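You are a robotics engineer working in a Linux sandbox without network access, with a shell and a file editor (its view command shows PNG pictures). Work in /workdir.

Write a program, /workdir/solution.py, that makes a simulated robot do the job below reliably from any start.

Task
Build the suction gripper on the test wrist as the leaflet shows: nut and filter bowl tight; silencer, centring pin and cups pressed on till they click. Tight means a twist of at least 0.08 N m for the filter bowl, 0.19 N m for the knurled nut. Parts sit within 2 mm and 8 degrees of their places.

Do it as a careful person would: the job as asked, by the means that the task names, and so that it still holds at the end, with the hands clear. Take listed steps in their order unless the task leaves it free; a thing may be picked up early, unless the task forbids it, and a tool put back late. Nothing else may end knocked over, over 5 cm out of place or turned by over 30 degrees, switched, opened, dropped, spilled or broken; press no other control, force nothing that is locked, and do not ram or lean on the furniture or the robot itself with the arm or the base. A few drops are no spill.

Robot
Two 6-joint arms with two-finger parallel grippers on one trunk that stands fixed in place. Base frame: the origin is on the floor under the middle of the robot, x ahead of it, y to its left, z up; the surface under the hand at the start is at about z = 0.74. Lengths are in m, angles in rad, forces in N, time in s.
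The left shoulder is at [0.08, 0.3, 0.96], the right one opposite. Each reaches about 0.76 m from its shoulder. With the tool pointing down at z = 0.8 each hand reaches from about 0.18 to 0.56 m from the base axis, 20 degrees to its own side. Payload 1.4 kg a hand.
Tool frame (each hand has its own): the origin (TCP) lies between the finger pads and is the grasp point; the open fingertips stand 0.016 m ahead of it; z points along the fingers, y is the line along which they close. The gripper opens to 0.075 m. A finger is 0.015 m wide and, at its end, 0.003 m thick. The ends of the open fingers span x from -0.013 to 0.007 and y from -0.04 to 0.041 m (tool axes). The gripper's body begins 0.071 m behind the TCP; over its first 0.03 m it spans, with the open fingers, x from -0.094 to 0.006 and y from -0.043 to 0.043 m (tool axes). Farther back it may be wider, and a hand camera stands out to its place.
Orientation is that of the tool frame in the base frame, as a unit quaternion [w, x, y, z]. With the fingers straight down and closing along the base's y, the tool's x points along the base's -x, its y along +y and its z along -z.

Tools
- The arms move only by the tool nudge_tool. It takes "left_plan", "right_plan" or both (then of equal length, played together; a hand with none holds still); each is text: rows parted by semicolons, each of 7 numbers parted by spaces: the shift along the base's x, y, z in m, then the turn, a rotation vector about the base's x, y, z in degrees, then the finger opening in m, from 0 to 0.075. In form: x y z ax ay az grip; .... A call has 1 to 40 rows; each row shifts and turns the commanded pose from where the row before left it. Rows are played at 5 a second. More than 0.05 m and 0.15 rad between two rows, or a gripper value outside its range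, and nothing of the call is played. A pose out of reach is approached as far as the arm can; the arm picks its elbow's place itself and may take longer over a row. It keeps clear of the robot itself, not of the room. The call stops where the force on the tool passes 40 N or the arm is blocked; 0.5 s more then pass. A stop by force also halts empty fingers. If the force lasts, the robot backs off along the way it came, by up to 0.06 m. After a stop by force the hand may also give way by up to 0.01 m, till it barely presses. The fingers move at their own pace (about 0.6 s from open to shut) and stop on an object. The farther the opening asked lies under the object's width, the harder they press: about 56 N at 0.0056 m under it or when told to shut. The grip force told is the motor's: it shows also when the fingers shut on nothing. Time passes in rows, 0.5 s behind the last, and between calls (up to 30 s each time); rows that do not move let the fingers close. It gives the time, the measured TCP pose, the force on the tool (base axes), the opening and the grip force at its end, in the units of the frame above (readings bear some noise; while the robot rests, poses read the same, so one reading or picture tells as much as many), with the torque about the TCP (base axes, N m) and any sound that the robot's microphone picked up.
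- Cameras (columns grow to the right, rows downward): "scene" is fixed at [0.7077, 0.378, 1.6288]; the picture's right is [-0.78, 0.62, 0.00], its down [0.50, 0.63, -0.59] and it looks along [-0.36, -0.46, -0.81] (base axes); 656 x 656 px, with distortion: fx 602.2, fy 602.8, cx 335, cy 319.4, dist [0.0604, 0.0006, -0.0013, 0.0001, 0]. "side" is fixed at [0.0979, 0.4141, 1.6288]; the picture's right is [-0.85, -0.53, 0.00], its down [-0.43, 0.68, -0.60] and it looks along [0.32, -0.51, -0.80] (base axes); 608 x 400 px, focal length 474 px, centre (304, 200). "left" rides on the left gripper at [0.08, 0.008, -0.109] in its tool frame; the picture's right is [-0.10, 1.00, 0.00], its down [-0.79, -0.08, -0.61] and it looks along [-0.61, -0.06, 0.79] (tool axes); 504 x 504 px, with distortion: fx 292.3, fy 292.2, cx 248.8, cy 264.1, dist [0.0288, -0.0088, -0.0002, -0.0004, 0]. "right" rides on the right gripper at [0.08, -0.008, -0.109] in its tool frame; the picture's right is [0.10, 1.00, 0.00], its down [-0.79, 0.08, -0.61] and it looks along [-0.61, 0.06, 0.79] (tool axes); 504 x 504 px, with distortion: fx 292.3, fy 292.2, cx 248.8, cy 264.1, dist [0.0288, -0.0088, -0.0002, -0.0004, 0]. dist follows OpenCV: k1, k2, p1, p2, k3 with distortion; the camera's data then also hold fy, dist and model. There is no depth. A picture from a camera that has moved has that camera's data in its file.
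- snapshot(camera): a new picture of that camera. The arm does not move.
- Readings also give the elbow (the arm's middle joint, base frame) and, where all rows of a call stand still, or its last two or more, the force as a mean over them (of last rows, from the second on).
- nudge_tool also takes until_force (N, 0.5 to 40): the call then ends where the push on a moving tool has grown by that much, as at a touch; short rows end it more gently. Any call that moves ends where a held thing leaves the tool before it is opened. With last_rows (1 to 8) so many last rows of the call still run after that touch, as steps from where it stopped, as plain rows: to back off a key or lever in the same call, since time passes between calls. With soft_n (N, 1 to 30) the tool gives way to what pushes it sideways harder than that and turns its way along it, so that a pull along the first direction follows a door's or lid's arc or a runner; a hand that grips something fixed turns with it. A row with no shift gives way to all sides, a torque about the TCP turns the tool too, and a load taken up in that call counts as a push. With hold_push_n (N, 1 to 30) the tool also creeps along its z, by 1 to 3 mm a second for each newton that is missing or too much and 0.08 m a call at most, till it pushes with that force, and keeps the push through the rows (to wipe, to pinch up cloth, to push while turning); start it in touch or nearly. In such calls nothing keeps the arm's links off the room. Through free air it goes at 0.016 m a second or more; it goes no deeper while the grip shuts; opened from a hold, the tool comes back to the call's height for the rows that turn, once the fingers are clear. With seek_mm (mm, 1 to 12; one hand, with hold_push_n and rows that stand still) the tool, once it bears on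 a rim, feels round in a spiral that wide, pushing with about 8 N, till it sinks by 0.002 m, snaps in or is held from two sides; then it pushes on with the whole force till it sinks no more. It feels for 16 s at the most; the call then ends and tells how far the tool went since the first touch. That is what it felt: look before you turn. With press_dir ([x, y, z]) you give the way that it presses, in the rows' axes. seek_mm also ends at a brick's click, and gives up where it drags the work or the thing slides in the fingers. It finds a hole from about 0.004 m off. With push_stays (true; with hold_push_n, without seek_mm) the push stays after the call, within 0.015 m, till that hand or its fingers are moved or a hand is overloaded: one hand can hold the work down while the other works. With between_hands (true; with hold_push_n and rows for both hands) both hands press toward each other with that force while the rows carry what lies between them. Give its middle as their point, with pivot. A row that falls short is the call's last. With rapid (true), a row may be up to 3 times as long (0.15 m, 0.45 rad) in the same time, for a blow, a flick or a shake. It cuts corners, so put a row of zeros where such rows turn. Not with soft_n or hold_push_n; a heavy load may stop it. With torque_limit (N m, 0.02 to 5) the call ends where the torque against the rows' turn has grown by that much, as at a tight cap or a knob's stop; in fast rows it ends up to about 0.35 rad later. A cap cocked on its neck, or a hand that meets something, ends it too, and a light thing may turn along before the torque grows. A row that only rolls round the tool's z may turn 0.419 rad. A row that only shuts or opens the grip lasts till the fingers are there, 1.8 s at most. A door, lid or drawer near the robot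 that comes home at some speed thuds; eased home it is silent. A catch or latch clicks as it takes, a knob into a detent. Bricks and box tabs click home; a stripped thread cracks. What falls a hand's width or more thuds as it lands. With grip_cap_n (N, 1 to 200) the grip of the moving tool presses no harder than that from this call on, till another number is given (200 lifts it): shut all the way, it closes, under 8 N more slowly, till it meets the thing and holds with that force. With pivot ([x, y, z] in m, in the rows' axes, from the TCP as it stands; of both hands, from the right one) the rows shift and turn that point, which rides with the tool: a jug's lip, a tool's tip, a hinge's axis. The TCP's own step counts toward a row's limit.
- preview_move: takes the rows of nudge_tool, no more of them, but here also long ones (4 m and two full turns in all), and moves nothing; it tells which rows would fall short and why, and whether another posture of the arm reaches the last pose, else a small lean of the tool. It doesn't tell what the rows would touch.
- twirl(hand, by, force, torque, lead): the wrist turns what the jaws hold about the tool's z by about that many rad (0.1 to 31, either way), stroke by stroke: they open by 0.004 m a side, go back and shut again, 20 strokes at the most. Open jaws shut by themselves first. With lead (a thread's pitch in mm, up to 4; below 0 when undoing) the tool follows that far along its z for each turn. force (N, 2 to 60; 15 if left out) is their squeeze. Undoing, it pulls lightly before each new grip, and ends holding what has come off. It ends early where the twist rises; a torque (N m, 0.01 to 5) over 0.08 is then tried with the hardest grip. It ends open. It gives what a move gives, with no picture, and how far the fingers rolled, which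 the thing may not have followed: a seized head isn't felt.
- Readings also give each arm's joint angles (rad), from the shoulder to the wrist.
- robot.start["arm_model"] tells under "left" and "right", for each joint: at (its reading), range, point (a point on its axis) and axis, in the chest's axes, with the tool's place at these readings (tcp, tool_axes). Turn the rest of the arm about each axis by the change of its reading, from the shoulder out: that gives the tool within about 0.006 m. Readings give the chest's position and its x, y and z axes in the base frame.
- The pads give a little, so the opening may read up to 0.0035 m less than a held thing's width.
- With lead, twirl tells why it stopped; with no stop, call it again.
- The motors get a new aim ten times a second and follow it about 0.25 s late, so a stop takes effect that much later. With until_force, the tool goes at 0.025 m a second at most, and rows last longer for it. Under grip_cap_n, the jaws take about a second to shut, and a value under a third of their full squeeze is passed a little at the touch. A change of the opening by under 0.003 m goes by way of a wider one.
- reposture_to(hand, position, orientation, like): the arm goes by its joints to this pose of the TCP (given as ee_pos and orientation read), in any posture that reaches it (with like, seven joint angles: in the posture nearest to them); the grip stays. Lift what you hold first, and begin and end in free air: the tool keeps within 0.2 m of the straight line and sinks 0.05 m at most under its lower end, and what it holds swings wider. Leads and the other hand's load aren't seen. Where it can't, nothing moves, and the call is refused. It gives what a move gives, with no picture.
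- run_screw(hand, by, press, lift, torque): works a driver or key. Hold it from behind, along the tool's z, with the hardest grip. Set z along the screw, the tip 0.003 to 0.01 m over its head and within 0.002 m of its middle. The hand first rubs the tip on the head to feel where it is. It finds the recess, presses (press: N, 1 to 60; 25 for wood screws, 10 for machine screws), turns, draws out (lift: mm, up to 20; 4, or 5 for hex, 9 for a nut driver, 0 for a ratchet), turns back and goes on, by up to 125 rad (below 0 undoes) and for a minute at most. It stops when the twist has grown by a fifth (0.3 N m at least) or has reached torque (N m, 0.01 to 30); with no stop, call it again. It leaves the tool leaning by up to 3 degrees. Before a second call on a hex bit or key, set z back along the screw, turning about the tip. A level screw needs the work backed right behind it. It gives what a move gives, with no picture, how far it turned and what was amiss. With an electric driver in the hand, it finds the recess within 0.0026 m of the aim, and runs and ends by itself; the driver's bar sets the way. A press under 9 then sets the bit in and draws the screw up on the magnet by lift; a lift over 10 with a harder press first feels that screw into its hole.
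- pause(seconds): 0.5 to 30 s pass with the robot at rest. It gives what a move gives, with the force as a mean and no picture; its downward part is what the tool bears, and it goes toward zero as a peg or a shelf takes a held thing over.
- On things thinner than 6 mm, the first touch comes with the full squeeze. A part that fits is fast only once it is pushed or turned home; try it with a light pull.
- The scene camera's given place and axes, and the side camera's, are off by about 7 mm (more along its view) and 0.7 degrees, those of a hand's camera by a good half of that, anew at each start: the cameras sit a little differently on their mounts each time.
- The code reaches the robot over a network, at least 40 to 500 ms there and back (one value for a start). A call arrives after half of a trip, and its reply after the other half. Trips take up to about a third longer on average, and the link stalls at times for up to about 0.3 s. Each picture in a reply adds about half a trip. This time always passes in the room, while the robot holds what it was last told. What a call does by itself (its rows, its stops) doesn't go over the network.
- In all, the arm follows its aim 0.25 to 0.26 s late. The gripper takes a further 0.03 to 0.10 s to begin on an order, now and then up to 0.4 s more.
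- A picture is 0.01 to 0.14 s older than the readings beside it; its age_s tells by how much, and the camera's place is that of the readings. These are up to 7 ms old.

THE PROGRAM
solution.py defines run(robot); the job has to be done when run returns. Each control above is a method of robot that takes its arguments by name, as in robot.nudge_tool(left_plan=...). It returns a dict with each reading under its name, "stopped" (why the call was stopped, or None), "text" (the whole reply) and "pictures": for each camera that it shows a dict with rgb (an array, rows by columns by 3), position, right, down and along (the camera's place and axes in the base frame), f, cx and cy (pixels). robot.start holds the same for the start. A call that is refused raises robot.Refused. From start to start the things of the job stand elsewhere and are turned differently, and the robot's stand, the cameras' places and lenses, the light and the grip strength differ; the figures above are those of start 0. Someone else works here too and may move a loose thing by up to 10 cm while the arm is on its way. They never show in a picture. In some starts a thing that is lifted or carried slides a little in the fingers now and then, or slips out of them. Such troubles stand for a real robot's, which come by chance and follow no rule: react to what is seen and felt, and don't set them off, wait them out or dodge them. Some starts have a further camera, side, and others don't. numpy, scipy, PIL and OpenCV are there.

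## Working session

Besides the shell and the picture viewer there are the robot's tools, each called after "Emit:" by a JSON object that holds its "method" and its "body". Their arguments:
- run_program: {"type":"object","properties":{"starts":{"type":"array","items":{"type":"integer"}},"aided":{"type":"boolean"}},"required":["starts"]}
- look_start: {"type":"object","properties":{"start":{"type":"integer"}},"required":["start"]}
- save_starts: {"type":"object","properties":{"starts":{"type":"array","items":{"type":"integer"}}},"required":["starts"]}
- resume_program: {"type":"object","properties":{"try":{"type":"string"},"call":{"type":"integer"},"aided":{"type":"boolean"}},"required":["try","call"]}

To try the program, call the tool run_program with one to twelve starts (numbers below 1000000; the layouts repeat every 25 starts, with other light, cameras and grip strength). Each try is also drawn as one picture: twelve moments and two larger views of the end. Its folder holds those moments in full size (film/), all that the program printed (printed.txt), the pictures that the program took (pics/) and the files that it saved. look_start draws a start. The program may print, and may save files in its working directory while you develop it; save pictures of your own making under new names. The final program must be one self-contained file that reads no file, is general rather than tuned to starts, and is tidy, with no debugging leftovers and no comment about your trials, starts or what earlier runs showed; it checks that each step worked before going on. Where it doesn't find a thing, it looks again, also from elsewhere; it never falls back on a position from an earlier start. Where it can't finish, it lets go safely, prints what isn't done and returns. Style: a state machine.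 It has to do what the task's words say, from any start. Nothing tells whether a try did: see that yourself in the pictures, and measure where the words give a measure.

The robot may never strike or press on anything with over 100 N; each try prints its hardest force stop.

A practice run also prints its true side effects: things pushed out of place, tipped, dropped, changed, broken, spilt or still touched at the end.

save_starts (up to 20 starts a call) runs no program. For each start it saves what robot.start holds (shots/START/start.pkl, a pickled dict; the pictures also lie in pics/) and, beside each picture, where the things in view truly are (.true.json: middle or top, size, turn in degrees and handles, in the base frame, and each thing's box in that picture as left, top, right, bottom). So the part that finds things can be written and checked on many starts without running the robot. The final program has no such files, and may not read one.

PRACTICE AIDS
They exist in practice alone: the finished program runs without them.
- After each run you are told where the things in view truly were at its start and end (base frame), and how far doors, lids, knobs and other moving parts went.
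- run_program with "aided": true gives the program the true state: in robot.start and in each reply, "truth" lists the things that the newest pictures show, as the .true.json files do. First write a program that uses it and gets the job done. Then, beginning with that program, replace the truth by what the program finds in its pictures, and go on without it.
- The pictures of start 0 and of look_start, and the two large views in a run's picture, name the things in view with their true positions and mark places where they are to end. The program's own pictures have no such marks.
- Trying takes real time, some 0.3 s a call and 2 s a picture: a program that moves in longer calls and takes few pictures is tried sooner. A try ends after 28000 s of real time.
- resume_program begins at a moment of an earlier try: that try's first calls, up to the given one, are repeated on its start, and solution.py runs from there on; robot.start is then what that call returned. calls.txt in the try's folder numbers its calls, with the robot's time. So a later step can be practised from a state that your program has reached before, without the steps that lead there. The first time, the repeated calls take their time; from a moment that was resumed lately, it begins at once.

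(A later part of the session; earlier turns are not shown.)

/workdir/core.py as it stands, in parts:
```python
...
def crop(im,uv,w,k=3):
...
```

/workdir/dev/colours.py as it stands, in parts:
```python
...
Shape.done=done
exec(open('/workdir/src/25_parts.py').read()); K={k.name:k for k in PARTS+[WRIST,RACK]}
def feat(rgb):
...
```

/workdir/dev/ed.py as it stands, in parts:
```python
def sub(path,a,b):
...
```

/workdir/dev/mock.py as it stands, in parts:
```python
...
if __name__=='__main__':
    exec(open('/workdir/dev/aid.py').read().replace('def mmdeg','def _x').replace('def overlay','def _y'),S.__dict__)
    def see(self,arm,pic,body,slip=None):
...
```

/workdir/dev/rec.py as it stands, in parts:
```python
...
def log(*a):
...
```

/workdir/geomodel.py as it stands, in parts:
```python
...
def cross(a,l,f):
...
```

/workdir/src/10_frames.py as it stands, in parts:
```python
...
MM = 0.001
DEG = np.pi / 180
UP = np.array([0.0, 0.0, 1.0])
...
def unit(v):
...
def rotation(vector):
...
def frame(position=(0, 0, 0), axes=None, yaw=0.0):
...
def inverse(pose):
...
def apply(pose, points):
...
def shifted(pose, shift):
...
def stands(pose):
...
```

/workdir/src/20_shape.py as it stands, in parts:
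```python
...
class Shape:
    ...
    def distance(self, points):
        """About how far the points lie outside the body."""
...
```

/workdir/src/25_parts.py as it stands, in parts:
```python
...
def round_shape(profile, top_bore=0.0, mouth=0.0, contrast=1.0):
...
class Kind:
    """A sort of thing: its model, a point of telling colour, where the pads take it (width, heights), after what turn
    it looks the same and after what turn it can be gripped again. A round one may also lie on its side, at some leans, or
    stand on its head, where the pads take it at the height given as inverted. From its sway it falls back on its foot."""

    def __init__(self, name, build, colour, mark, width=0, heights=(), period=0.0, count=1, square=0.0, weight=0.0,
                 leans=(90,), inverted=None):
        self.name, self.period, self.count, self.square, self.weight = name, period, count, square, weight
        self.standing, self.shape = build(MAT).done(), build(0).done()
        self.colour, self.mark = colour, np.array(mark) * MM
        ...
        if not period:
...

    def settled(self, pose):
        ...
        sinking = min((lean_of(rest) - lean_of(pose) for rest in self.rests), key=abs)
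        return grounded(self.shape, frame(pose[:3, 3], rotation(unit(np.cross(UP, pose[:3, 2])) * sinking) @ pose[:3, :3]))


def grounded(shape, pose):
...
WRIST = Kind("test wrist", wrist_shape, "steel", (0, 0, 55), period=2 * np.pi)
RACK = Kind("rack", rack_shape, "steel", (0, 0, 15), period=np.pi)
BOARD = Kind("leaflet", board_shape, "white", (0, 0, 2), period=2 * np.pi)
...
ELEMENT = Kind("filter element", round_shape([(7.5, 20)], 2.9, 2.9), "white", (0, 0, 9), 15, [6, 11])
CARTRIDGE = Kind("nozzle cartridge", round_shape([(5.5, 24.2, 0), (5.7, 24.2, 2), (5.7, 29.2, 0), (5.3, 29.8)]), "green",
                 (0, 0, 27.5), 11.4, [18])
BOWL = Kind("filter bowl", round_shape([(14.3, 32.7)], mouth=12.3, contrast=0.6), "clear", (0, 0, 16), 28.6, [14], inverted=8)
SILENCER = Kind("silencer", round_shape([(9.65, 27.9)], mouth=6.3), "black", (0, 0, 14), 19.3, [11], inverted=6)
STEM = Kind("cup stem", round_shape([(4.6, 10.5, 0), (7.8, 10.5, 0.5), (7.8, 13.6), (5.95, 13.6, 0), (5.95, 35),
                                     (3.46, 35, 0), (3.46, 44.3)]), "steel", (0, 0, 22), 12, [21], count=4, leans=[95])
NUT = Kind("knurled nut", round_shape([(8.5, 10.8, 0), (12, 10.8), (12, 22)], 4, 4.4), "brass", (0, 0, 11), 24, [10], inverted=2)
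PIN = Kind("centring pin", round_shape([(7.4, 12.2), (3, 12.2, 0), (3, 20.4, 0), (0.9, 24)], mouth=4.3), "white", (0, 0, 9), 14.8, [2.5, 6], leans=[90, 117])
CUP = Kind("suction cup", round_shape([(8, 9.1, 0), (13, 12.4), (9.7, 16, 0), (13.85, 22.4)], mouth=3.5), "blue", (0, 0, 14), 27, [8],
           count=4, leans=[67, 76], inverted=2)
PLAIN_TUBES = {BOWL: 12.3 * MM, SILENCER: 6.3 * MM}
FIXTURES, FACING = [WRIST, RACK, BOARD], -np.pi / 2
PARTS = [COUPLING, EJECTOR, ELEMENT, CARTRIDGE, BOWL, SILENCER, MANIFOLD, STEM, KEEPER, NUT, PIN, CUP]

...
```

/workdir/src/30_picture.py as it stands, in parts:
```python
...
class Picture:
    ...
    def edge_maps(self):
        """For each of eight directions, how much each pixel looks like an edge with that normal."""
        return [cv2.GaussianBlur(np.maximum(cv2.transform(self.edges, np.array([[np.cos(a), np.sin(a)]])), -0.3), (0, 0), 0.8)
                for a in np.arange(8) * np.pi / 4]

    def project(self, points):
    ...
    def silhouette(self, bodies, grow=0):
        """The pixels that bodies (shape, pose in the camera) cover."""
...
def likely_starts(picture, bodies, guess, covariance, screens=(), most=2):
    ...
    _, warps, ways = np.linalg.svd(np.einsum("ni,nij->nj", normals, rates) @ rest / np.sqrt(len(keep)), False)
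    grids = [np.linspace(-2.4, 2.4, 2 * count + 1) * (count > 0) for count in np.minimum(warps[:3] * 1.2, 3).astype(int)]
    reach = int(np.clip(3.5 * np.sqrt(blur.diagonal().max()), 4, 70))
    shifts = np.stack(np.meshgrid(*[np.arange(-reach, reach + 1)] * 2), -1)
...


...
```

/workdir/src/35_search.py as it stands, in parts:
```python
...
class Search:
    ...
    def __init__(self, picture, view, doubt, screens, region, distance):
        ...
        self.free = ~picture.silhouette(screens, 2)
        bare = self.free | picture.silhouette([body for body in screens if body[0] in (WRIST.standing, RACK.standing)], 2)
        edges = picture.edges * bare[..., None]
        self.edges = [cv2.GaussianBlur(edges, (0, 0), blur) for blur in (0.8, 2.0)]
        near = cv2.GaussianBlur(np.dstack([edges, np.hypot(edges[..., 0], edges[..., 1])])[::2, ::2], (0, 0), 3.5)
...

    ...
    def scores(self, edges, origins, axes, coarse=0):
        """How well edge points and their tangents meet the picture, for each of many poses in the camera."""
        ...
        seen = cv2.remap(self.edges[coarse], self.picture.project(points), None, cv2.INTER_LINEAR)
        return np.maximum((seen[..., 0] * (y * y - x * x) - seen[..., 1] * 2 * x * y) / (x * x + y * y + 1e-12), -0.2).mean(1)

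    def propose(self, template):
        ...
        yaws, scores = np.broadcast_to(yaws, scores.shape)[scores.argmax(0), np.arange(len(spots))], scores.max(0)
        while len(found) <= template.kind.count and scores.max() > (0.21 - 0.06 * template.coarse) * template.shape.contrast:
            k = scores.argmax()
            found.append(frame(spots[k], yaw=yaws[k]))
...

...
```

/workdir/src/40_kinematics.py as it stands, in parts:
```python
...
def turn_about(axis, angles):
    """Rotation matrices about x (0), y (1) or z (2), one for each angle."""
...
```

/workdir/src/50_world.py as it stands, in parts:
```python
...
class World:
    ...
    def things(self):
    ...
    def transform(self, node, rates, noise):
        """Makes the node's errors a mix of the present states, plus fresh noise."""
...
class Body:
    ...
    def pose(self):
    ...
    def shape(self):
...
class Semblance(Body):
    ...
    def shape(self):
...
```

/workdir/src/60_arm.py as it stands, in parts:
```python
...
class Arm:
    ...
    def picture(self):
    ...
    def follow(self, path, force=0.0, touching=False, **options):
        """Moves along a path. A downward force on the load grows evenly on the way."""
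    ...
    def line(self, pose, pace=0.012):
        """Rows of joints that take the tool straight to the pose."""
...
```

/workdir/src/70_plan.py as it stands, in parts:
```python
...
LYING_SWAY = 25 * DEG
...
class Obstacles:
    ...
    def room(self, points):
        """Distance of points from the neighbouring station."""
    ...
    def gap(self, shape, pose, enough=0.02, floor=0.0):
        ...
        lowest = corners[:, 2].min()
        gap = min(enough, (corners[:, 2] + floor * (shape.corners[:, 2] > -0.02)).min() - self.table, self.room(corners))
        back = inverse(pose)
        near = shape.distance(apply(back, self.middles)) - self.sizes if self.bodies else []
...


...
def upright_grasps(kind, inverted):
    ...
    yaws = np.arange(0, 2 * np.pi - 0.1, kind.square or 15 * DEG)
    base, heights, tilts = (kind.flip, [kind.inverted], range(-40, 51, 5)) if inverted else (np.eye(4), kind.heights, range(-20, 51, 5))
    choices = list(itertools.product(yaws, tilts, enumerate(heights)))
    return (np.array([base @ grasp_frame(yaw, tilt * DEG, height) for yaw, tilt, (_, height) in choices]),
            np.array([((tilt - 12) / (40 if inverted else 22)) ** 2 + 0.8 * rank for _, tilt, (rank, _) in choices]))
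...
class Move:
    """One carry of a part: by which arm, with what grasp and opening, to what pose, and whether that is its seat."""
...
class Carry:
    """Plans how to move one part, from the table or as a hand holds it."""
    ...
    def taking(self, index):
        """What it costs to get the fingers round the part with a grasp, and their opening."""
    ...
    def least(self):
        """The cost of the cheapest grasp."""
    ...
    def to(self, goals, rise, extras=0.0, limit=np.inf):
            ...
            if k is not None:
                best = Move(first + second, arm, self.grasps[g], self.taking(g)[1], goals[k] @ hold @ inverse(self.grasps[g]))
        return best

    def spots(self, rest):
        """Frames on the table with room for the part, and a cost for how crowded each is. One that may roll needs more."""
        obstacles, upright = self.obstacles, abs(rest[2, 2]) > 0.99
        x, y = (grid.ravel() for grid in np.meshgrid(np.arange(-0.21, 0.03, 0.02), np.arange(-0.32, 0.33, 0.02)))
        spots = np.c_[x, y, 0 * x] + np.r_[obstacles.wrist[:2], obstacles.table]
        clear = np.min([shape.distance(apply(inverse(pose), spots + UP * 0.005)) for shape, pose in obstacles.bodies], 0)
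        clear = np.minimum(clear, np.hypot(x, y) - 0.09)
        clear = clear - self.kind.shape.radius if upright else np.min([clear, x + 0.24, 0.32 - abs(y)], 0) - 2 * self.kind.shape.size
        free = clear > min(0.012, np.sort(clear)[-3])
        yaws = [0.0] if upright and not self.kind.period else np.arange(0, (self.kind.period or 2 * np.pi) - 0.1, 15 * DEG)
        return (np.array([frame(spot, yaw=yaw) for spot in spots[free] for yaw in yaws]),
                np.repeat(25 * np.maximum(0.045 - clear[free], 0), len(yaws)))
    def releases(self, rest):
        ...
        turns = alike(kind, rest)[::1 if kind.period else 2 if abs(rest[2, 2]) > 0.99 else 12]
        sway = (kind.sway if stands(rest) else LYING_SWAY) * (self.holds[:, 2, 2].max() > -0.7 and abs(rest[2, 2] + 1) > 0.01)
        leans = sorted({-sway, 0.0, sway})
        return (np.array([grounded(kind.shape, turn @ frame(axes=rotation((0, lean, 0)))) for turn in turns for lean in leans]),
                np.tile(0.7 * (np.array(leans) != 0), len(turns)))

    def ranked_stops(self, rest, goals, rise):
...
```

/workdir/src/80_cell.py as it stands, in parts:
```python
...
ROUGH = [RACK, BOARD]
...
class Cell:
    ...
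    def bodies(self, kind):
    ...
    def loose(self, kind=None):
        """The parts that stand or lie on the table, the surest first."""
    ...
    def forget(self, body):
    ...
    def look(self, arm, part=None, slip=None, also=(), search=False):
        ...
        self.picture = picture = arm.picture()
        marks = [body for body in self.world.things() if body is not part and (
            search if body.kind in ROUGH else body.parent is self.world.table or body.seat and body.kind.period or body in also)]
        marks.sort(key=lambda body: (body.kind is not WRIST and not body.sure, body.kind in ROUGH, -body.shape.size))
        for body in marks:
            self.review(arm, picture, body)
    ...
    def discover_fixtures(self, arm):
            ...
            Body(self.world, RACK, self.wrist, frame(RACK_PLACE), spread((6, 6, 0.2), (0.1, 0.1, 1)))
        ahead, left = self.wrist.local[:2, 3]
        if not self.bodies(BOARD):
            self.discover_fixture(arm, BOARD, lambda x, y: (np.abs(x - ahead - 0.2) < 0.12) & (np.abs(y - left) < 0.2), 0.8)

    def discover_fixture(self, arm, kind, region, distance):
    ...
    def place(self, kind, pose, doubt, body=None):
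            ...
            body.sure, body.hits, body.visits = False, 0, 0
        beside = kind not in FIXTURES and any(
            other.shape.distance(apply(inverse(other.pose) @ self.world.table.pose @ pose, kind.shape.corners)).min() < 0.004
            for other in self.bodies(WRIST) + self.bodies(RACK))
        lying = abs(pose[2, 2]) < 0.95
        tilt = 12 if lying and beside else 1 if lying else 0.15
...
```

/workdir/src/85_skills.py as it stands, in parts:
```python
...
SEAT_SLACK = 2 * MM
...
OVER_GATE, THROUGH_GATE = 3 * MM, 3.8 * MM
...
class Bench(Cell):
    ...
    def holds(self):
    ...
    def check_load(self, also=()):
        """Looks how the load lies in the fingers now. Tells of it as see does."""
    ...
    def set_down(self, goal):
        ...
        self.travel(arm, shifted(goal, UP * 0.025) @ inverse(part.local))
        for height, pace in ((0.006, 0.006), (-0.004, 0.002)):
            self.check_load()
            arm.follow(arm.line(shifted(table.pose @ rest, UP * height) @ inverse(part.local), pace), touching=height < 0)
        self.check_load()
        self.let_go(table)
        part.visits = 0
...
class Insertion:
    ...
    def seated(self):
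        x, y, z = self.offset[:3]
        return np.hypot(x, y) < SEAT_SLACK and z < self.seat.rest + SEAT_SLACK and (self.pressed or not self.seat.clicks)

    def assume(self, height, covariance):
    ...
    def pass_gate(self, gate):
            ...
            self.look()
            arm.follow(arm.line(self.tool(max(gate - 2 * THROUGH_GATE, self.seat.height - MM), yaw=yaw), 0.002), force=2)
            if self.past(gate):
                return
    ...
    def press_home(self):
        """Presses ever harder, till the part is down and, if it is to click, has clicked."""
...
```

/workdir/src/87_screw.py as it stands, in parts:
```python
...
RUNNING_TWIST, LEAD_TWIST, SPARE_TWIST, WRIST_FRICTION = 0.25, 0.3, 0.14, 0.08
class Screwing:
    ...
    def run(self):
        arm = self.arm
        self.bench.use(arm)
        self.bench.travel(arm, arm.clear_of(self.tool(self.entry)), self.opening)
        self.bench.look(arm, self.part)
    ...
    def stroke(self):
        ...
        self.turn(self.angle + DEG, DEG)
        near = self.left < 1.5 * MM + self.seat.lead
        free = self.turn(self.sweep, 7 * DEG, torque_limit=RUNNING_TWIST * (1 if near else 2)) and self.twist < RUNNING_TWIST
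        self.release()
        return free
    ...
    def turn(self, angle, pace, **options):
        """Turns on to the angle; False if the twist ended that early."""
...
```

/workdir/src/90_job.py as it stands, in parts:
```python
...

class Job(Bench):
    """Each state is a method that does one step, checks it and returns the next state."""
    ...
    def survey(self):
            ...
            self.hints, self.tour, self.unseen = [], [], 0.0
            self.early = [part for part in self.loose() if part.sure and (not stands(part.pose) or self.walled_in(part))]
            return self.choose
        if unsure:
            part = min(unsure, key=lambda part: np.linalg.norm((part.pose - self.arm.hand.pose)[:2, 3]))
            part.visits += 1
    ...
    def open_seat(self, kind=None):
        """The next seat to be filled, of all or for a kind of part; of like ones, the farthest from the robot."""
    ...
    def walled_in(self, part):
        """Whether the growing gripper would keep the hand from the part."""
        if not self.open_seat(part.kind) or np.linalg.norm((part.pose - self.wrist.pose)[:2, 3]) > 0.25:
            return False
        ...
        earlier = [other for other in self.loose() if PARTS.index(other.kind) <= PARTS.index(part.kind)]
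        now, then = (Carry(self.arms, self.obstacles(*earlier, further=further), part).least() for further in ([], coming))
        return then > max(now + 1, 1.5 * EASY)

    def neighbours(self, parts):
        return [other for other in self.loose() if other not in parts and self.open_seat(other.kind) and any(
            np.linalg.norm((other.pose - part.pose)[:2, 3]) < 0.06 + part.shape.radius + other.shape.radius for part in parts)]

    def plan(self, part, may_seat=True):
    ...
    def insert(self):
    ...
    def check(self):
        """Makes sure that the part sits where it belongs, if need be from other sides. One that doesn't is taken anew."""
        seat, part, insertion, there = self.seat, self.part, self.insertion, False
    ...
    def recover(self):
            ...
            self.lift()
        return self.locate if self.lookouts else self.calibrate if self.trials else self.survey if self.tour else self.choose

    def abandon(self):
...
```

```bash
cd /workdir; export OMP_NUM_THREADS=1 OPENBLAS_NUM_THREADS=1; cp -r src /tmp/src_before_tidy; python - <<'E'
import sys; sys.path.insert(0,'/workdir/dev')
from ed import sub
f='src/25_parts.py'
sub(f,'''    """A sort of thing: its model, a point of telling colour, where the pads take it (width, heights), after what turn
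    it looks the same and after what turn it can be gripped again. A round one may also lie on its side, at some leans, or
    stand on its head, where the pads take it at the height given as inverted. From its sway it falls back on its foot."""
''','''    """A sort of thing: its model, a point of telling colour, where the pads take it (width, heights), after what turn
    it looks the same (period) and after what turn it can be gripped again (square).

    A round one may also lie on its side, at some leans, or stand on its head, where the pads take it at the height
    given as inverted. Leaning by its sway, it falls back on its foot.
    """
''')
sub(f,'''        return grounded(self.shape, frame(pose[:3, 3], rotation(unit(np.cross(UP, pose[:3, 2])) * sinking) @ pose[:3, :3]))
''','''        axes = rotation(unit(np.cross(UP, pose[:3, 2])) * sinking) @ pose[:3, :3]
        return grounded(self.shape, frame(pose[:3, 3], axes))
''')
sub(f,'''CARTRIDGE = Kind("nozzle cartridge", round_shape([(5.5, 24.2, 0), (5.7, 24.2, 2), (5.7, 29.2, 0), (5.3, 29.8)]), "green",
                 (0, 0, 27.5), 11.4, [18])
BOWL = Kind("filter bowl", round_shape([(14.3, 32.7)], mouth=12.3, contrast=0.6), "clear", (0, 0, 16), 28.6, [14], inverted=8)
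''','''CARTRIDGE = Kind("nozzle cartridge", round_shape([(5.5, 24.2, 0), (5.7, 24.2, 2), (5.7, 29.2, 0), (5.3, 29.8)]),
                 "green", (0, 0, 27.5), 11.4, [18])
BOWL = Kind("filter bowl", round_shape([(14.3, 32.7)], mouth=12.3, contrast=0.6), "clear", (0, 0, 16), 28.6, [14],
            inverted=8)
''')
sub(f,'''NUT = Kind("knurled nut", round_shape([(8.5, 10.8, 0), (12, 10.8), (12, 22)], 4, 4.4), "brass", (0, 0, 11), 24, [10], inverted=2)
PIN = Kind("centring pin", round_shape([(7.4, 12.2), (3, 12.2, 0), (3, 20.4, 0), (0.9, 24)], mouth=4.3), "white", (0, 0, 9), 14.8, [2.5, 6], leans=[90, 117])
CUP = Kind("suction cup", round_shape([(8, 9.1, 0), (13, 12.4), (9.7, 16, 0), (13.85, 22.4)], mouth=3.5), "blue", (0, 0, 14), 27, [8],
           count=4, leans=[67, 76], inverted=2)
''','''NUT = Kind("knurled nut", round_shape([(8.5, 10.8, 0), (12, 10.8), (12, 22)], 4, 4.4), "brass", (0, 0, 11), 24, [10],
           inverted=2)
PIN = Kind("centring pin", round_shape([(7.4, 12.2), (3, 12.2, 0), (3, 20.4, 0), (0.9, 24)], mouth=4.3), "white",
           (0, 0, 9), 14.8, [2.5, 6], leans=[90, 117])
CUP = Kind("suction cup", round_shape([(8, 9.1, 0), (13, 12.4), (9.7, 16, 0), (13.85, 22.4)], mouth=3.5), "blue",
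           (0, 0, 14), 27, [8], count=4, leans=[67, 76], inverted=2)
''')
f='src/30_picture.py'
sub(f,'''        return [cv2.GaussianBlur(np.maximum(cv2.transform(self.edges, np.array([[np.cos(a), np.sin(a)]])), -0.3), (0, 0), 0.8)
                for a in np.arange(8) * np.pi / 4]
''','''        maps = [cv2.transform(self.edges, np.array([[np.cos(a), np.sin(a)]])) for a in np.arange(8) * np.pi / 4]
        return [cv2.GaussianBlur(np.maximum(edges, -0.3), (0, 0), 0.8) for edges in maps]
''')
sub(f,'''    grids = [np.linspace(-2.4, 2.4, 2 * count + 1) * (count > 0) for count in np.minimum(warps[:3] * 1.2, 3).astype(int)]
''','''    counts = np.minimum(warps[:3] * 1.2, 3).astype(int)
    grids = [np.linspace(-2.4, 2.4, 2 * count + 1) * (count > 0) for count in counts]
''')
f='src/35_search.py'
sub(f,'''        bare = self.free | picture.silhouette([body for body in screens if body[0] in (WRIST.standing, RACK.standing)], 2)
        edges = picture.edges * bare[..., None]
''','''        fixtures = [body for body in screens if body[0] in (WRIST.standing, RACK.standing)]
        edges = picture.edges * (self.free | picture.silhouette(fixtures, 2))[..., None]
''')
sub(f,'''        return np.maximum((seen[..., 0] * (y * y - x * x) - seen[..., 1] * 2 * x * y) / (x * x + y * y + 1e-12), -0.2).mean(1)
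''','''        met = (seen[..., 0] * (y * y - x * x) - seen[..., 1] * 2 * x * y) / (x * x + y * y + 1e-12)
        return np.maximum(met, -0.2).mean(1)
''')
sub(f,'''        while len(found) <= template.kind.count and scores.max() > (0.21 - 0.06 * template.coarse) * template.shape.contrast:
''','''        least = (0.21 - 0.06 * template.coarse) * template.shape.contrast
        while len(found) <= template.kind.count and scores.max() > least:
''')
f='src/70_plan.py'
sub(f,'''        gap = min(enough, (corners[:, 2] + floor * (shape.corners[:, 2] > -0.02)).min() - self.table, self.room(corners))
''','''        height = (corners[:, 2] + floor * (shape.corners[:, 2] > -0.02)).min() - self.table
        gap = min(enough, height, self.room(corners))
''')
sub(f,'''    base, heights, tilts = (kind.flip, [kind.inverted], range(-40, 51, 5)) if inverted else (np.eye(4), kind.heights, range(-20, 51, 5))
    choices = list(itertools.product(yaws, tilts, enumerate(heights)))
''','''    base, heights, least_tilt = (kind.flip, [kind.inverted], -40) if inverted else (np.eye(4), kind.heights, -20)
    choices = list(itertools.product(yaws, range(least_tilt, 51, 5), enumerate(heights)))
''')
sub(f,'''                best = Move(first + second, arm, self.grasps[g], self.taking(g)[1], goals[k] @ hold @ inverse(self.grasps[g]))
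''','''                goal = goals[k] @ hold @ inverse(self.grasps[g])
                best = Move(first + second, arm, self.grasps[g], self.taking(g)[1], goal)
''')
sub(f,'''        """Frames on the table with room for the part, and a cost for how crowded each is. One that may roll needs more."""
        obstacles, upright = self.obstacles, abs(rest[2, 2]) > 0.99
''','''        """Frames on the table with room for the part, more if it may roll, and a cost for how crowded each is."""
        kind, obstacles, upright = self.kind, self.obstacles, abs(rest[2, 2]) > 0.99
''')
sub(f,'''        clear = np.min([shape.distance(apply(inverse(pose), spots + UP * 0.005)) for shape, pose in obstacles.bodies], 0)
        clear = np.minimum(clear, np.hypot(x, y) - 0.09)
        clear = clear - self.kind.shape.radius if upright else np.min([clear, x + 0.24, 0.32 - abs(y)], 0) - 2 * self.kind.shape.size
        free = clear > min(0.012, np.sort(clear)[-3])
        yaws = [0.0] if upright and not self.kind.period else np.arange(0, (self.kind.period or 2 * np.pi) - 0.1, 15 * DEG)
''','''        gaps = [shape.distance(apply(inverse(pose), spots + UP * 0.005)) for shape, pose in obstacles.bodies]
        gaps += [np.hypot(x, y) - 0.09] + ([] if upright else [x + 0.24, 0.32 - abs(y)])
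        clear = np.min(gaps, 0) - (kind.shape.radius if upright else 2 * kind.shape.size)
        free = clear > min(0.012, np.sort(clear)[-3])
        yaws = [0.0] if upright and not kind.period else np.arange(0, (kind.period or 2 * np.pi) - 0.1, 15 * DEG)
''')
sub(f,'''        sway = (kind.sway if stands(rest) else LYING_SWAY) * (self.holds[:, 2, 2].max() > -0.7 and abs(rest[2, 2] + 1) > 0.01)
        leans = sorted({-sway, 0.0, sway})
        return (np.array([grounded(kind.shape, turn @ frame(axes=rotation((0, lean, 0)))) for turn in turns for lean in leans]),
                np.tile(0.7 * (np.array(leans) != 0), len(turns)))
''','''        may_lean = self.holds[:, 2, 2].max() > -0.7 and rest[2, 2] > -0.99
        leans = np.unique(np.array([-1, 0, 1]) * may_lean * (kind.sway if stands(rest) else LYING_SWAY))
        poses = [grounded(kind.shape, turn @ frame(axes=turn_about(1, lean))) for turn in turns for lean in leans]
        return np.array(poses), np.tile(0.7 * (leans != 0), len(turns))
''')
f='src/80_cell.py'
sub(f,'''        marks = [body for body in self.world.things() if body is not part and (
            search if body.kind in ROUGH else body.parent is self.world.table or body.seat and body.kind.period or body in also)]
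''','''        marks = [body for body in self.world.things() if body is not part and (
            search if body.kind in ROUGH
            else body.parent is self.world.table or body.seat and body.kind.period or body in also)]
''')
sub(f,'''        ahead, left = self.wrist.local[:2, 3]
        if not self.bodies(BOARD):
            self.discover_fixture(arm, BOARD, lambda x, y: (np.abs(x - ahead - 0.2) < 0.12) & (np.abs(y - left) < 0.2), 0.8)
''','''        ahead, left = self.wrist.local[:2, 3] + (0.2, 0)
        if not self.bodies(BOARD):
            self.discover_fixture(arm, BOARD, lambda x, y: (np.abs(x - ahead) < 0.12) & (np.abs(y - left) < 0.2), 0.8)
''')
sub(f,'''        beside = kind not in FIXTURES and any(
            other.shape.distance(apply(inverse(other.pose) @ self.world.table.pose @ pose, kind.shape.corners)).min() < 0.004
            for other in self.bodies(WRIST) + self.bodies(RACK))
''','''        corners = apply(self.world.table.pose @ pose, kind.shape.corners)
        beside = kind not in FIXTURES and any(other.shape.distance(apply(inverse(other.pose), corners)).min() < 0.004
                                              for other in self.bodies(WRIST) + self.bodies(RACK))
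''')
f='src/85_skills.py'
sub(f,'''        for height, pace in ((0.006, 0.006), (-0.004, 0.002)):
            self.check_load()
            arm.follow(arm.line(shifted(table.pose @ rest, UP * height) @ inverse(part.local), pace), touching=height < 0)
''','''        for height, pace in ((0.006, 0.006), (-0.004, 0.002)):
            self.check_load()
            tool = shifted(table.pose @ rest, UP * height) @ inverse(part.local)
            arm.follow(arm.line(tool, pace), touching=height < 0)
''')
sub(f,'''        return np.hypot(x, y) < SEAT_SLACK and z < self.seat.rest + SEAT_SLACK and (self.pressed or not self.seat.clicks)
''','''        return max(np.hypot(x, y), z - self.seat.rest) < SEAT_SLACK and (self.pressed or not self.seat.clicks)
''')
sub(f,'''        arm = self.arm
        for yaw in np.array([0, 0, 1.2, -1.2, 2.5, -2.5]) * DEG:
''','''        arm, beyond = self.arm, max(gate - 2 * THROUGH_GATE, self.seat.height - MM)
        for yaw in np.array([0, 0, 1.2, -1.2, 2.5, -2.5]) * DEG:
''')
sub(f,'''            arm.follow(arm.line(self.tool(max(gate - 2 * THROUGH_GATE, self.seat.height - MM), yaw=yaw), 0.002), force=2)
''','''            arm.follow(arm.line(self.tool(beyond, yaw=yaw), 0.002), force=2)
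''')
f='src/87_screw.py'
sub(f,'''        near = self.left < 1.5 * MM + self.seat.lead
        free = self.turn(self.sweep, 7 * DEG, torque_limit=RUNNING_TWIST * (1 if near else 2)) and self.twist < RUNNING_TWIST
''','''        limit = RUNNING_TWIST * (1 if self.left < 1.5 * MM + self.seat.lead else 2)
        free = self.turn(self.sweep, 7 * DEG, torque_limit=limit) and self.twist < RUNNING_TWIST
''')
f='src/90_job.py'
sub(f,'''            self.early = [part for part in self.loose() if part.sure and (not stands(part.pose) or self.walled_in(part))]
''','''            self.early = [part for part in self.loose()
                          if part.sure and (not stands(part.pose) or self.walled_in(part))]
''')
sub(f,'''        now, then = (Carry(self.arms, self.obstacles(*earlier, further=further), part).least() for further in ([], coming))
''','''        now, then = (Carry(self.arms, self.obstacles(*earlier, further=more), part).least() for more in ([], coming))
''')
sub(f,'''        return [other for other in self.loose() if other not in parts and self.open_seat(other.kind) and any(
            np.linalg.norm((other.pose - part.pose)[:2, 3]) < 0.06 + part.shape.radius + other.shape.radius for part in parts)]
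''','''        return [other for other in self.loose() if other not in parts and self.open_seat(other.kind) and any(
            apart(other, part) < 0.06 + part.shape.radius + other.shape.radius for part in parts)]
''')
sub(f,'''np.linalg.norm((part.pose - self.wrist.pose)[:2, 3]) > 0.25''','''apart(part, self.wrist) > 0.25''')
sub(f,'''np.linalg.norm((part.pose - self.arm.hand.pose)[:2, 3]))''','''apart(part, self.arm.hand))''')
sub(f,'''class Job(Bench):''','''def apart(body, other):
    return np.linalg.norm((body.pose - other.pose)[:2, 3])


class Job(Bench):''')
sub(f,'''        """Makes sure that the part sits where it belongs, if need be from other sides. One that doesn't is taken anew."""''','''        """Makes sure that the part sits in its seat, if need be from other sides. One that doesn't is taken anew."""''')
sub(f,'''        return self.locate if self.lookouts else self.calibrate if self.trials else self.survey if self.tour else self.choose
''','''        unfinished = [(self.lookouts, self.locate), (self.trials, self.calibrate), (self.tour, self.survey)]
        return next((state for left, state in unfinished if left), self.choose)
''')
E
awk 'length>120{print FILENAME": "FNR": "length}' src/*.py; python build.py dev/trace.py; timeout 500 python dev/mock.py 1 | tail -5
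```

```text
The suction gripper is built.
calls 769 sim 1155.2 cpu 75
```

Emit:
{"method": "run_program", "body": {"starts": [45,58,5,69], "aided": true}}

```text
start 45: the program ran to its end; ended at 1975 s after 998 calls; force stops 0; side effects: none; picture: runs/029_start45/film.png
truly, at the start (base frame, m): coupling middle [0.564, 0.282, 0.749], turned 100.0 degrees; ejector body middle [0.377, 0.225, 0.762], turned -95.0 degrees; nozzle cartridge middle [0.34, -0.02, 0.755], turned -55.0 degrees; filter element middle [0.321, 0.122, 0.75], turned -78.0 degrees; manifold middle [0.504, 0.178, 0.746], turned -22.0 degrees; keeper plate middle [0.466, 0.312, 0.744], turned -97.0 degrees; cup stem middle [0.526, -0.324, 0.766], turned -6.0 degrees; cup stem middle [0.444, -0.234, 0.762], turned -171.0 degrees; cup stem middle [0.42, 0.118, 0.762], turned -37.0 degrees; cup stem middle [0.485, 0.101, 0.762], turned 98.0 degrees; silencer middle [0.377, -0.2, 0.754], turned 32.0 degrees; filter bowl middle [0.626, -0.291, 0.757], turned 161.0 degrees; knurled nut middle [0.414, -0.129, 0.751], turned 46.0 degrees; centring pin middle [0.323, -0.278, 0.752], turned 138.0 degrees; suction cup middle [0.262, -0.112, 0.751], turned 103.0 degrees; suction cup middle [0.27, 0.029, 0.751], turned -172.0 degrees
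truly, at the end (base frame, m): coupling middle [0.493, -0.003, 0.804], turned -92.0 degrees; ejector body middle [0.493, -0.003, 0.829], turned -93.0 degrees; nozzle cartridge middle [0.49, -0.059, 0.83], turned -80.0 degrees; filter element middle [0.495, 0.052, 0.845], turned -60.0 degrees; manifold middle [0.493, -0.003, 0.835], turned -93.0 degrees; keeper plate middle [0.493, -0.003, 0.848], turned 176.0 degrees; cup stem middle [0.466, -0.027, 0.854], turned 30.0 degrees; cup stem middle [0.52, 0.021, 0.853], turned -129.0 degrees; cup stem middle [0.469, 0.024, 0.854], turned -38.0 degrees; cup stem middle [0.517, -0.03, 0.853], turned -38.0 degrees; silencer middle [0.49, -0.059, 0.843], turned 43.0 degrees; filter bowl middle [0.496, 0.053, 0.846], turned -173.0 degrees; knurled nut middle [0.493, -0.003, 0.863], turned -39.0 degrees; centring pin middle [0.493, -0.003, 0.889], turned 142.0 degrees; suction cup middle [0.469, 0.024, 0.878], turned 143.0 degrees; suction cup middle [0.517, -0.03, 0.878], turned 89.0 degrees
The suction gripper is built.
calls 998 sim 1974.7 cpu 273

start 58: the program ran to its end; ended at 2012 s after 867 calls; force stops 0; side effects: none; picture: runs/029_start58/film.png
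truly, at the start (base frame, m): coupling middle [0.295, 0.145, 0.749], turned -125.0 degrees; ejector body middle [0.467, 0.1, 0.762], turned -53.0 degrees; nozzle cartridge middle [0.286, -0.441, 0.755], turned 179.0 degrees; filter element middle [0.581, -0.439, 0.75], turned 134.0 degrees; manifold middle [0.345, 0.032, 0.746], turned 177.0 degrees; keeper plate middle [0.313, -0.069, 0.744], turned -154.0 degrees; cup stem middle [0.402, -0.462, 0.762], turned 55.0 degrees; cup stem middle [0.315, -0.373, 0.762], turned -11.0 degrees; cup stem middle [0.337, -0.247, 0.762], turned -1.0 degrees; cup stem middle [0.581, -0.271, 0.762], turned -14.0 degrees; silencer middle [0.39, -0.035, 0.754], turned 153.0 degrees; filter bowl middle [0.49, -0.09, 0.757], turned -165.0 degrees; knurled nut middle [0.456, -0.345, 0.751], turned -52.0 degrees; centring pin middle [0.264, -0.251, 0.752], turned 87.0 degrees; suction cup middle [0.344, -0.157, 0.751], turned -137.0 degrees; suction cup middle [0.263, -0.183, 0.751], turned -45.0 degrees
truly, at the end (base frame, m): coupling middle [0.493, -0.203, 0.804], turned -92.0 degrees; ejector body middle [0.493, -0.203, 0.829], turned -93.0 degrees; nozzle cartridge middle [0.49, -0.259, 0.83], turned -127.0 degrees; filter element middle [0.496, -0.148, 0.845], turned 180.0 degrees; manifold middle [0.493, -0.203, 0.835], turned 87.0 degrees; keeper plate middle [0.493, -0.203, 0.848], turned 177.0 degrees; cup stem middle [0.469, -0.176, 0.853], turned 121.0 degrees; cup stem middle [0.517, -0.23, 0.853], turned 31.0 degrees; cup stem middle [0.466, -0.227, 0.853], turned 8.0 degrees; cup stem middle [0.52, -0.179, 0.853], turned -37.0 degrees; silencer middle [0.491, -0.259, 0.843], turned 127.0 degrees; filter bowl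 middle [0.496, -0.147, 0.846], turned 139.0 degrees; knurled nut middle [0.493, -0.203, 0.863], turned -131.0 degrees; centring pin middle [0.493, -0.203, 0.889], turned 21.0 degrees; suction cup middle [0.469, -0.176, 0.878], turned 161.0 degrees; suction cup middle [0.52, -0.179, 0.878], turned -104.0 degrees
The suction gripper is built.
calls 867 sim 2011.4 cpu 265

start 5: the program ran to its end; ended at 1788 s after 924 calls; force stops 0; side effects: none; picture: runs/029_start5/film.png
truly, at the start (base frame, m): coupling middle [0.364, -0.048, 0.749], turned -38.0 degrees; ejector body middle [0.511, 0.057, 0.762], turned -9.0 degrees; nozzle cartridge middle [0.278, -0.395, 0.755], turned 49.0 degrees; filter element middle [0.356, -0.442, 0.75], turned -75.0 degrees; manifold middle [0.29, 0.089, 0.746], turned 90.0 degrees; keeper plate middle [0.553, 0.158, 0.744], turned -143.0 degrees; cup stem middle [0.553, -0.018, 0.762], turned 102.0 degrees; cup stem middle [0.381, -0.296, 0.762], turned 73.0 degrees; cup stem middle [0.607, -0.132, 0.762], turned 52.0 degrees; cup stem middle [0.549, -0.305, 0.762], turned -147.0 degrees; silencer middle [0.259, -0.134, 0.754], turned 142.0 degrees; filter bowl middle [0.605, -0.219, 0.757], turned 118.0 degrees; knurled nut middle [0.393, 0.11, 0.751], turned 109.0 degrees; centring pin middle [0.338, -0.232, 0.752], turned -16.0 degrees; suction cup middle [0.381, -0.208, 0.751], turned 113.0 degrees; suction cup middle [0.389, -0.152, 0.751], turned -38.0 degrees
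truly, at the end (base frame, m): coupling middle [0.493, -0.103, 0.804], turned -92.0 degrees; ejector body middle [0.493, -0.103, 0.829], turned -93.0 degrees; nozzle cartridge middle [0.49, -0.159, 0.83], turned 108.0 degrees; filter element middle [0.495, -0.047, 0.845], turned -14.0 degrees; manifold middle [0.493, -0.103, 0.835], turned 86.0 degrees; keeper plate middle [0.493, -0.103, 0.848], turned 176.0 degrees; cup stem middle [0.469, -0.076, 0.853], turned 107.0 degrees; cup stem middle [0.466, -0.127, 0.853], turned 96.0 degrees; cup stem middle [0.516, -0.13, 0.853], turned 30.0 degrees; cup stem middle [0.52, -0.079, 0.853], turned -128.0 degrees; silencer middle [0.49, -0.159, 0.843], turned 98.0 degrees; filter bowl middle [0.496, -0.047, 0.846], turned 133.0 degrees; knurled nut middle [0.493, -0.103, 0.863], turned -13.0 degrees; centring pin middle [0.493, -0.103, 0.889], turned -34.0 degrees; suction cup middle [0.469, -0.076, 0.878], turned 62.0 degrees; suction cup middle [0.516, -0.13, 0.878], turned -137.0 degrees
The suction gripper is built.
calls 924 sim 1788.3 cpu 272

start 69: the program ran to its end; ended at 1678 s after 833 calls; force stops 0; side effects: none; picture: runs/029_start69/film.png
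truly, at the start (base frame, m): coupling middle [0.31, -0.098, 0.749], turned -30.0 degrees; ejector body middle [0.564, -0.159, 0.762], turned -143.0 degrees; nozzle cartridge middle [0.627, -0.344, 0.755], turned 32.0 degrees; filter element middle [0.439, -0.491, 0.75], turned 180.0 degrees; manifold middle [0.297, 0.038, 0.746], turned 63.0 degrees; keeper plate middle [0.487, -0.024, 0.744], turned 20.0 degrees; cup stem middle [0.372, -0.226, 0.762], turned -62.0 degrees; cup stem middle [0.573, -0.277, 0.762], turned -68.0 degrees; cup stem middle [0.621, -0.482, 0.762], turned -12.0 degrees; cup stem middle [0.426, -0.446, 0.762], turned 135.0 degrees; silencer middle [0.406, -0.154, 0.754], turned -72.0 degrees; filter bowl middle [0.604, -0.418, 0.757], turned -69.0 degrees; knurled nut middle [0.335, -0.354, 0.751], turned -76.0 degrees; centring pin middle [0.544, -0.571, 0.752], turned 128.0 degrees; suction cup middle [0.375, -0.444, 0.751], turned 75.0 degrees; suction cup middle [0.62, -0.54, 0.751], turned -172.0 degrees
truly, at the end (base frame, m): coupling middle [0.493, -0.303, 0.804], turned -92.0 degrees; ejector body middle [0.493, -0.303, 0.829], turned -93.0 degrees; nozzle cartridge middle [0.49, -0.359, 0.83], turned -16.0 degrees; filter element middle [0.496, -0.247, 0.845], turned -158.0 degrees; manifold middle [0.493, -0.303, 0.835], turned 87.0 degrees; keeper plate middle [0.493, -0.303, 0.848], turned -4.0 degrees; cup stem middle [0.52, -0.279, 0.853], turned -82.0 degrees; cup stem middle [0.47, -0.276, 0.853], turned -60.0 degrees; cup stem middle [0.466, -0.327, 0.853], turned 8.0 degrees; cup stem middle [0.517, -0.33, 0.853], turned 165.0 degrees; silencer middle [0.491, -0.359, 0.843], turned -95.0 degrees; filter bowl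 middle [0.496, -0.247, 0.846], turned -56.0 degrees; knurled nut middle [0.493, -0.303, 0.863], turned 151.0 degrees; centring pin middle [0.493, -0.303, 0.889], turned 133.0 degrees; suction cup middle [0.517, -0.33, 0.878], turned 88.0 degrees; suction cup middle [0.47, -0.276, 0.878], turned -163.0 degrees
The suction gripper is built.
calls 833 sim 1677.4 cpu 222
```

```bash
cd /workdir; cat > dev/sum.sh <<'E'
for d in runs/$1_start*; do echo "== $d aside $(grep -c 'carry.*aside' $d/log.txt) clicks $(grep -E '^\S+ \S+ \* .*press_home.*CLICK' $d/log.txt | wc -l) bowl $(grep -E '^\S+ \S+ \* bowl tighten' $d/log.txt | awk '{print $12}' | tail -4 | tr '\n' ' ') nut($(grep -cE '^\S+ \S+ \* nut tighten' $d/log.txt)) $(grep -E '^\S+ \S+ \* nut tighten' $d/log.txt | awk '{print $12}' | tail -4| tr '\n' ' ') $(tail -1 $d/log.txt)"; grep -E "TROUBLE|BUG|# slid|# forget.*True" $d/log.txt | cut -c1-130 | head -${2:-14}; done
E
bash dev/sum.sh 029
```

```text
== runs/029_start45 aside 4 clicks 6 bowl 0.16 0.26 0.32 0.37  nut(15) 0.34 0.36 0.37 0.40  998 1974.7 ===== finish 18
410 804.9 # slid mani [ 1.9  0.1  1.  -0.1  0.1  0.2] True
600 1145.9 # slid plat [-2.8  0.2 -1.1 -0.1  0.1 -0. ] True
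== runs/029_start5 aside 2 clicks 6 bowl 0.25 0.36 0.42  nut(11) 0.38 0.38 0.44 0.44  924 1788.3 ===== finish 18
121 229.7 ===== TROUBLE the ejector body isn't where it was
122 232.3 # forget body [0.284, 0.216, 0.739] True
== runs/029_start58 aside 2 clicks 6 bowl 0.22 0.33 0.36  nut(12) 0.36 0.43 0.44 0.43  867 2011.4 ===== finish 18
367 852.8 ===== TROUBLE stopped in row 7 (right hand): the held thing left the tool; the commanded pose is now the measured one
368 854.3 # forget mani [0.348, 0.034, 0.771] True
== runs/029_start69 aside 1 clicks 6 bowl 0.21 0.33 0.32 0.40  nut(18) 0.33 0.47 0.43 0.41  833 1677.4 ===== finish 18
```

View /workdir/runs/029_start45/film.png

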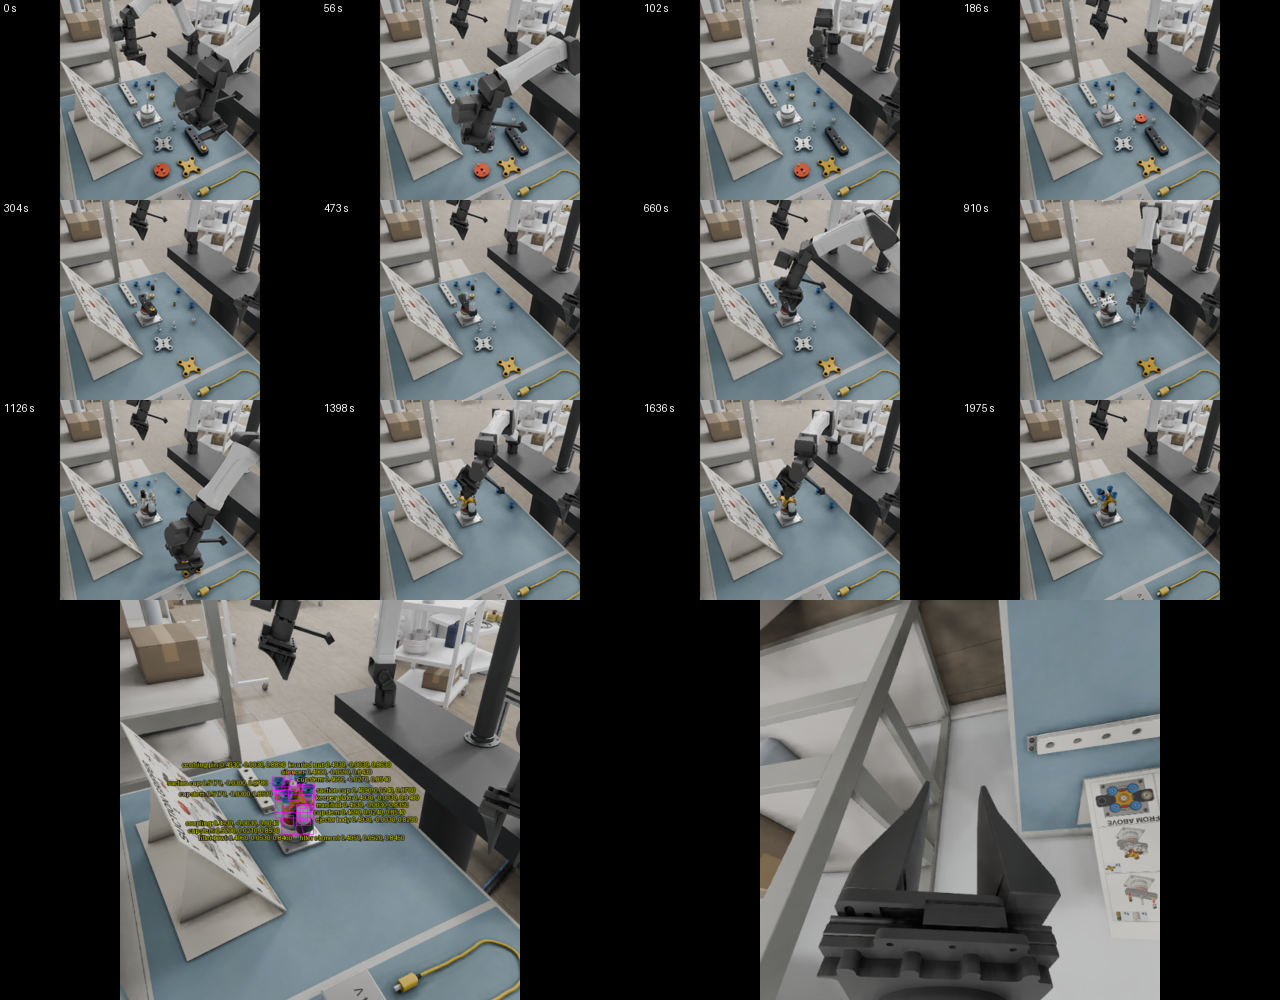

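```bash
cd /workdir; ls start0 start0/pics runs/029_start45/film; python -c "
from PIL import Image
im=Image.open('runs/029_start45/film.png'); print(im.size)
a=im.crop((240,740,420,870)).resize((900,650),Image.LANCZOS)
b=Image.open('start0/pics/000_scene.png'); print(b.size)
o=Image.new('RGB',(900+656,656)); o.paste(a,(0,0)); o.paste(b,(900,0)); o.save('v/a.png')"
```

```text
runs/029_start45/film:
00_0s.png
01_56s.png
02_102s.png
03_186s.png
04_304s.png
05_473s.png
06_660s.png
07_910s.png
08_1126s.png
09_1398s.png
10_1636s.png
11_1975s.png

start0:
pics

start0/pics:
000_left.json
000_left.png
000_right.json
000_right.png
000_scene.json
000_scene.png
000_side.json
000_side.png
(1280, 1000)
(656, 656)
```

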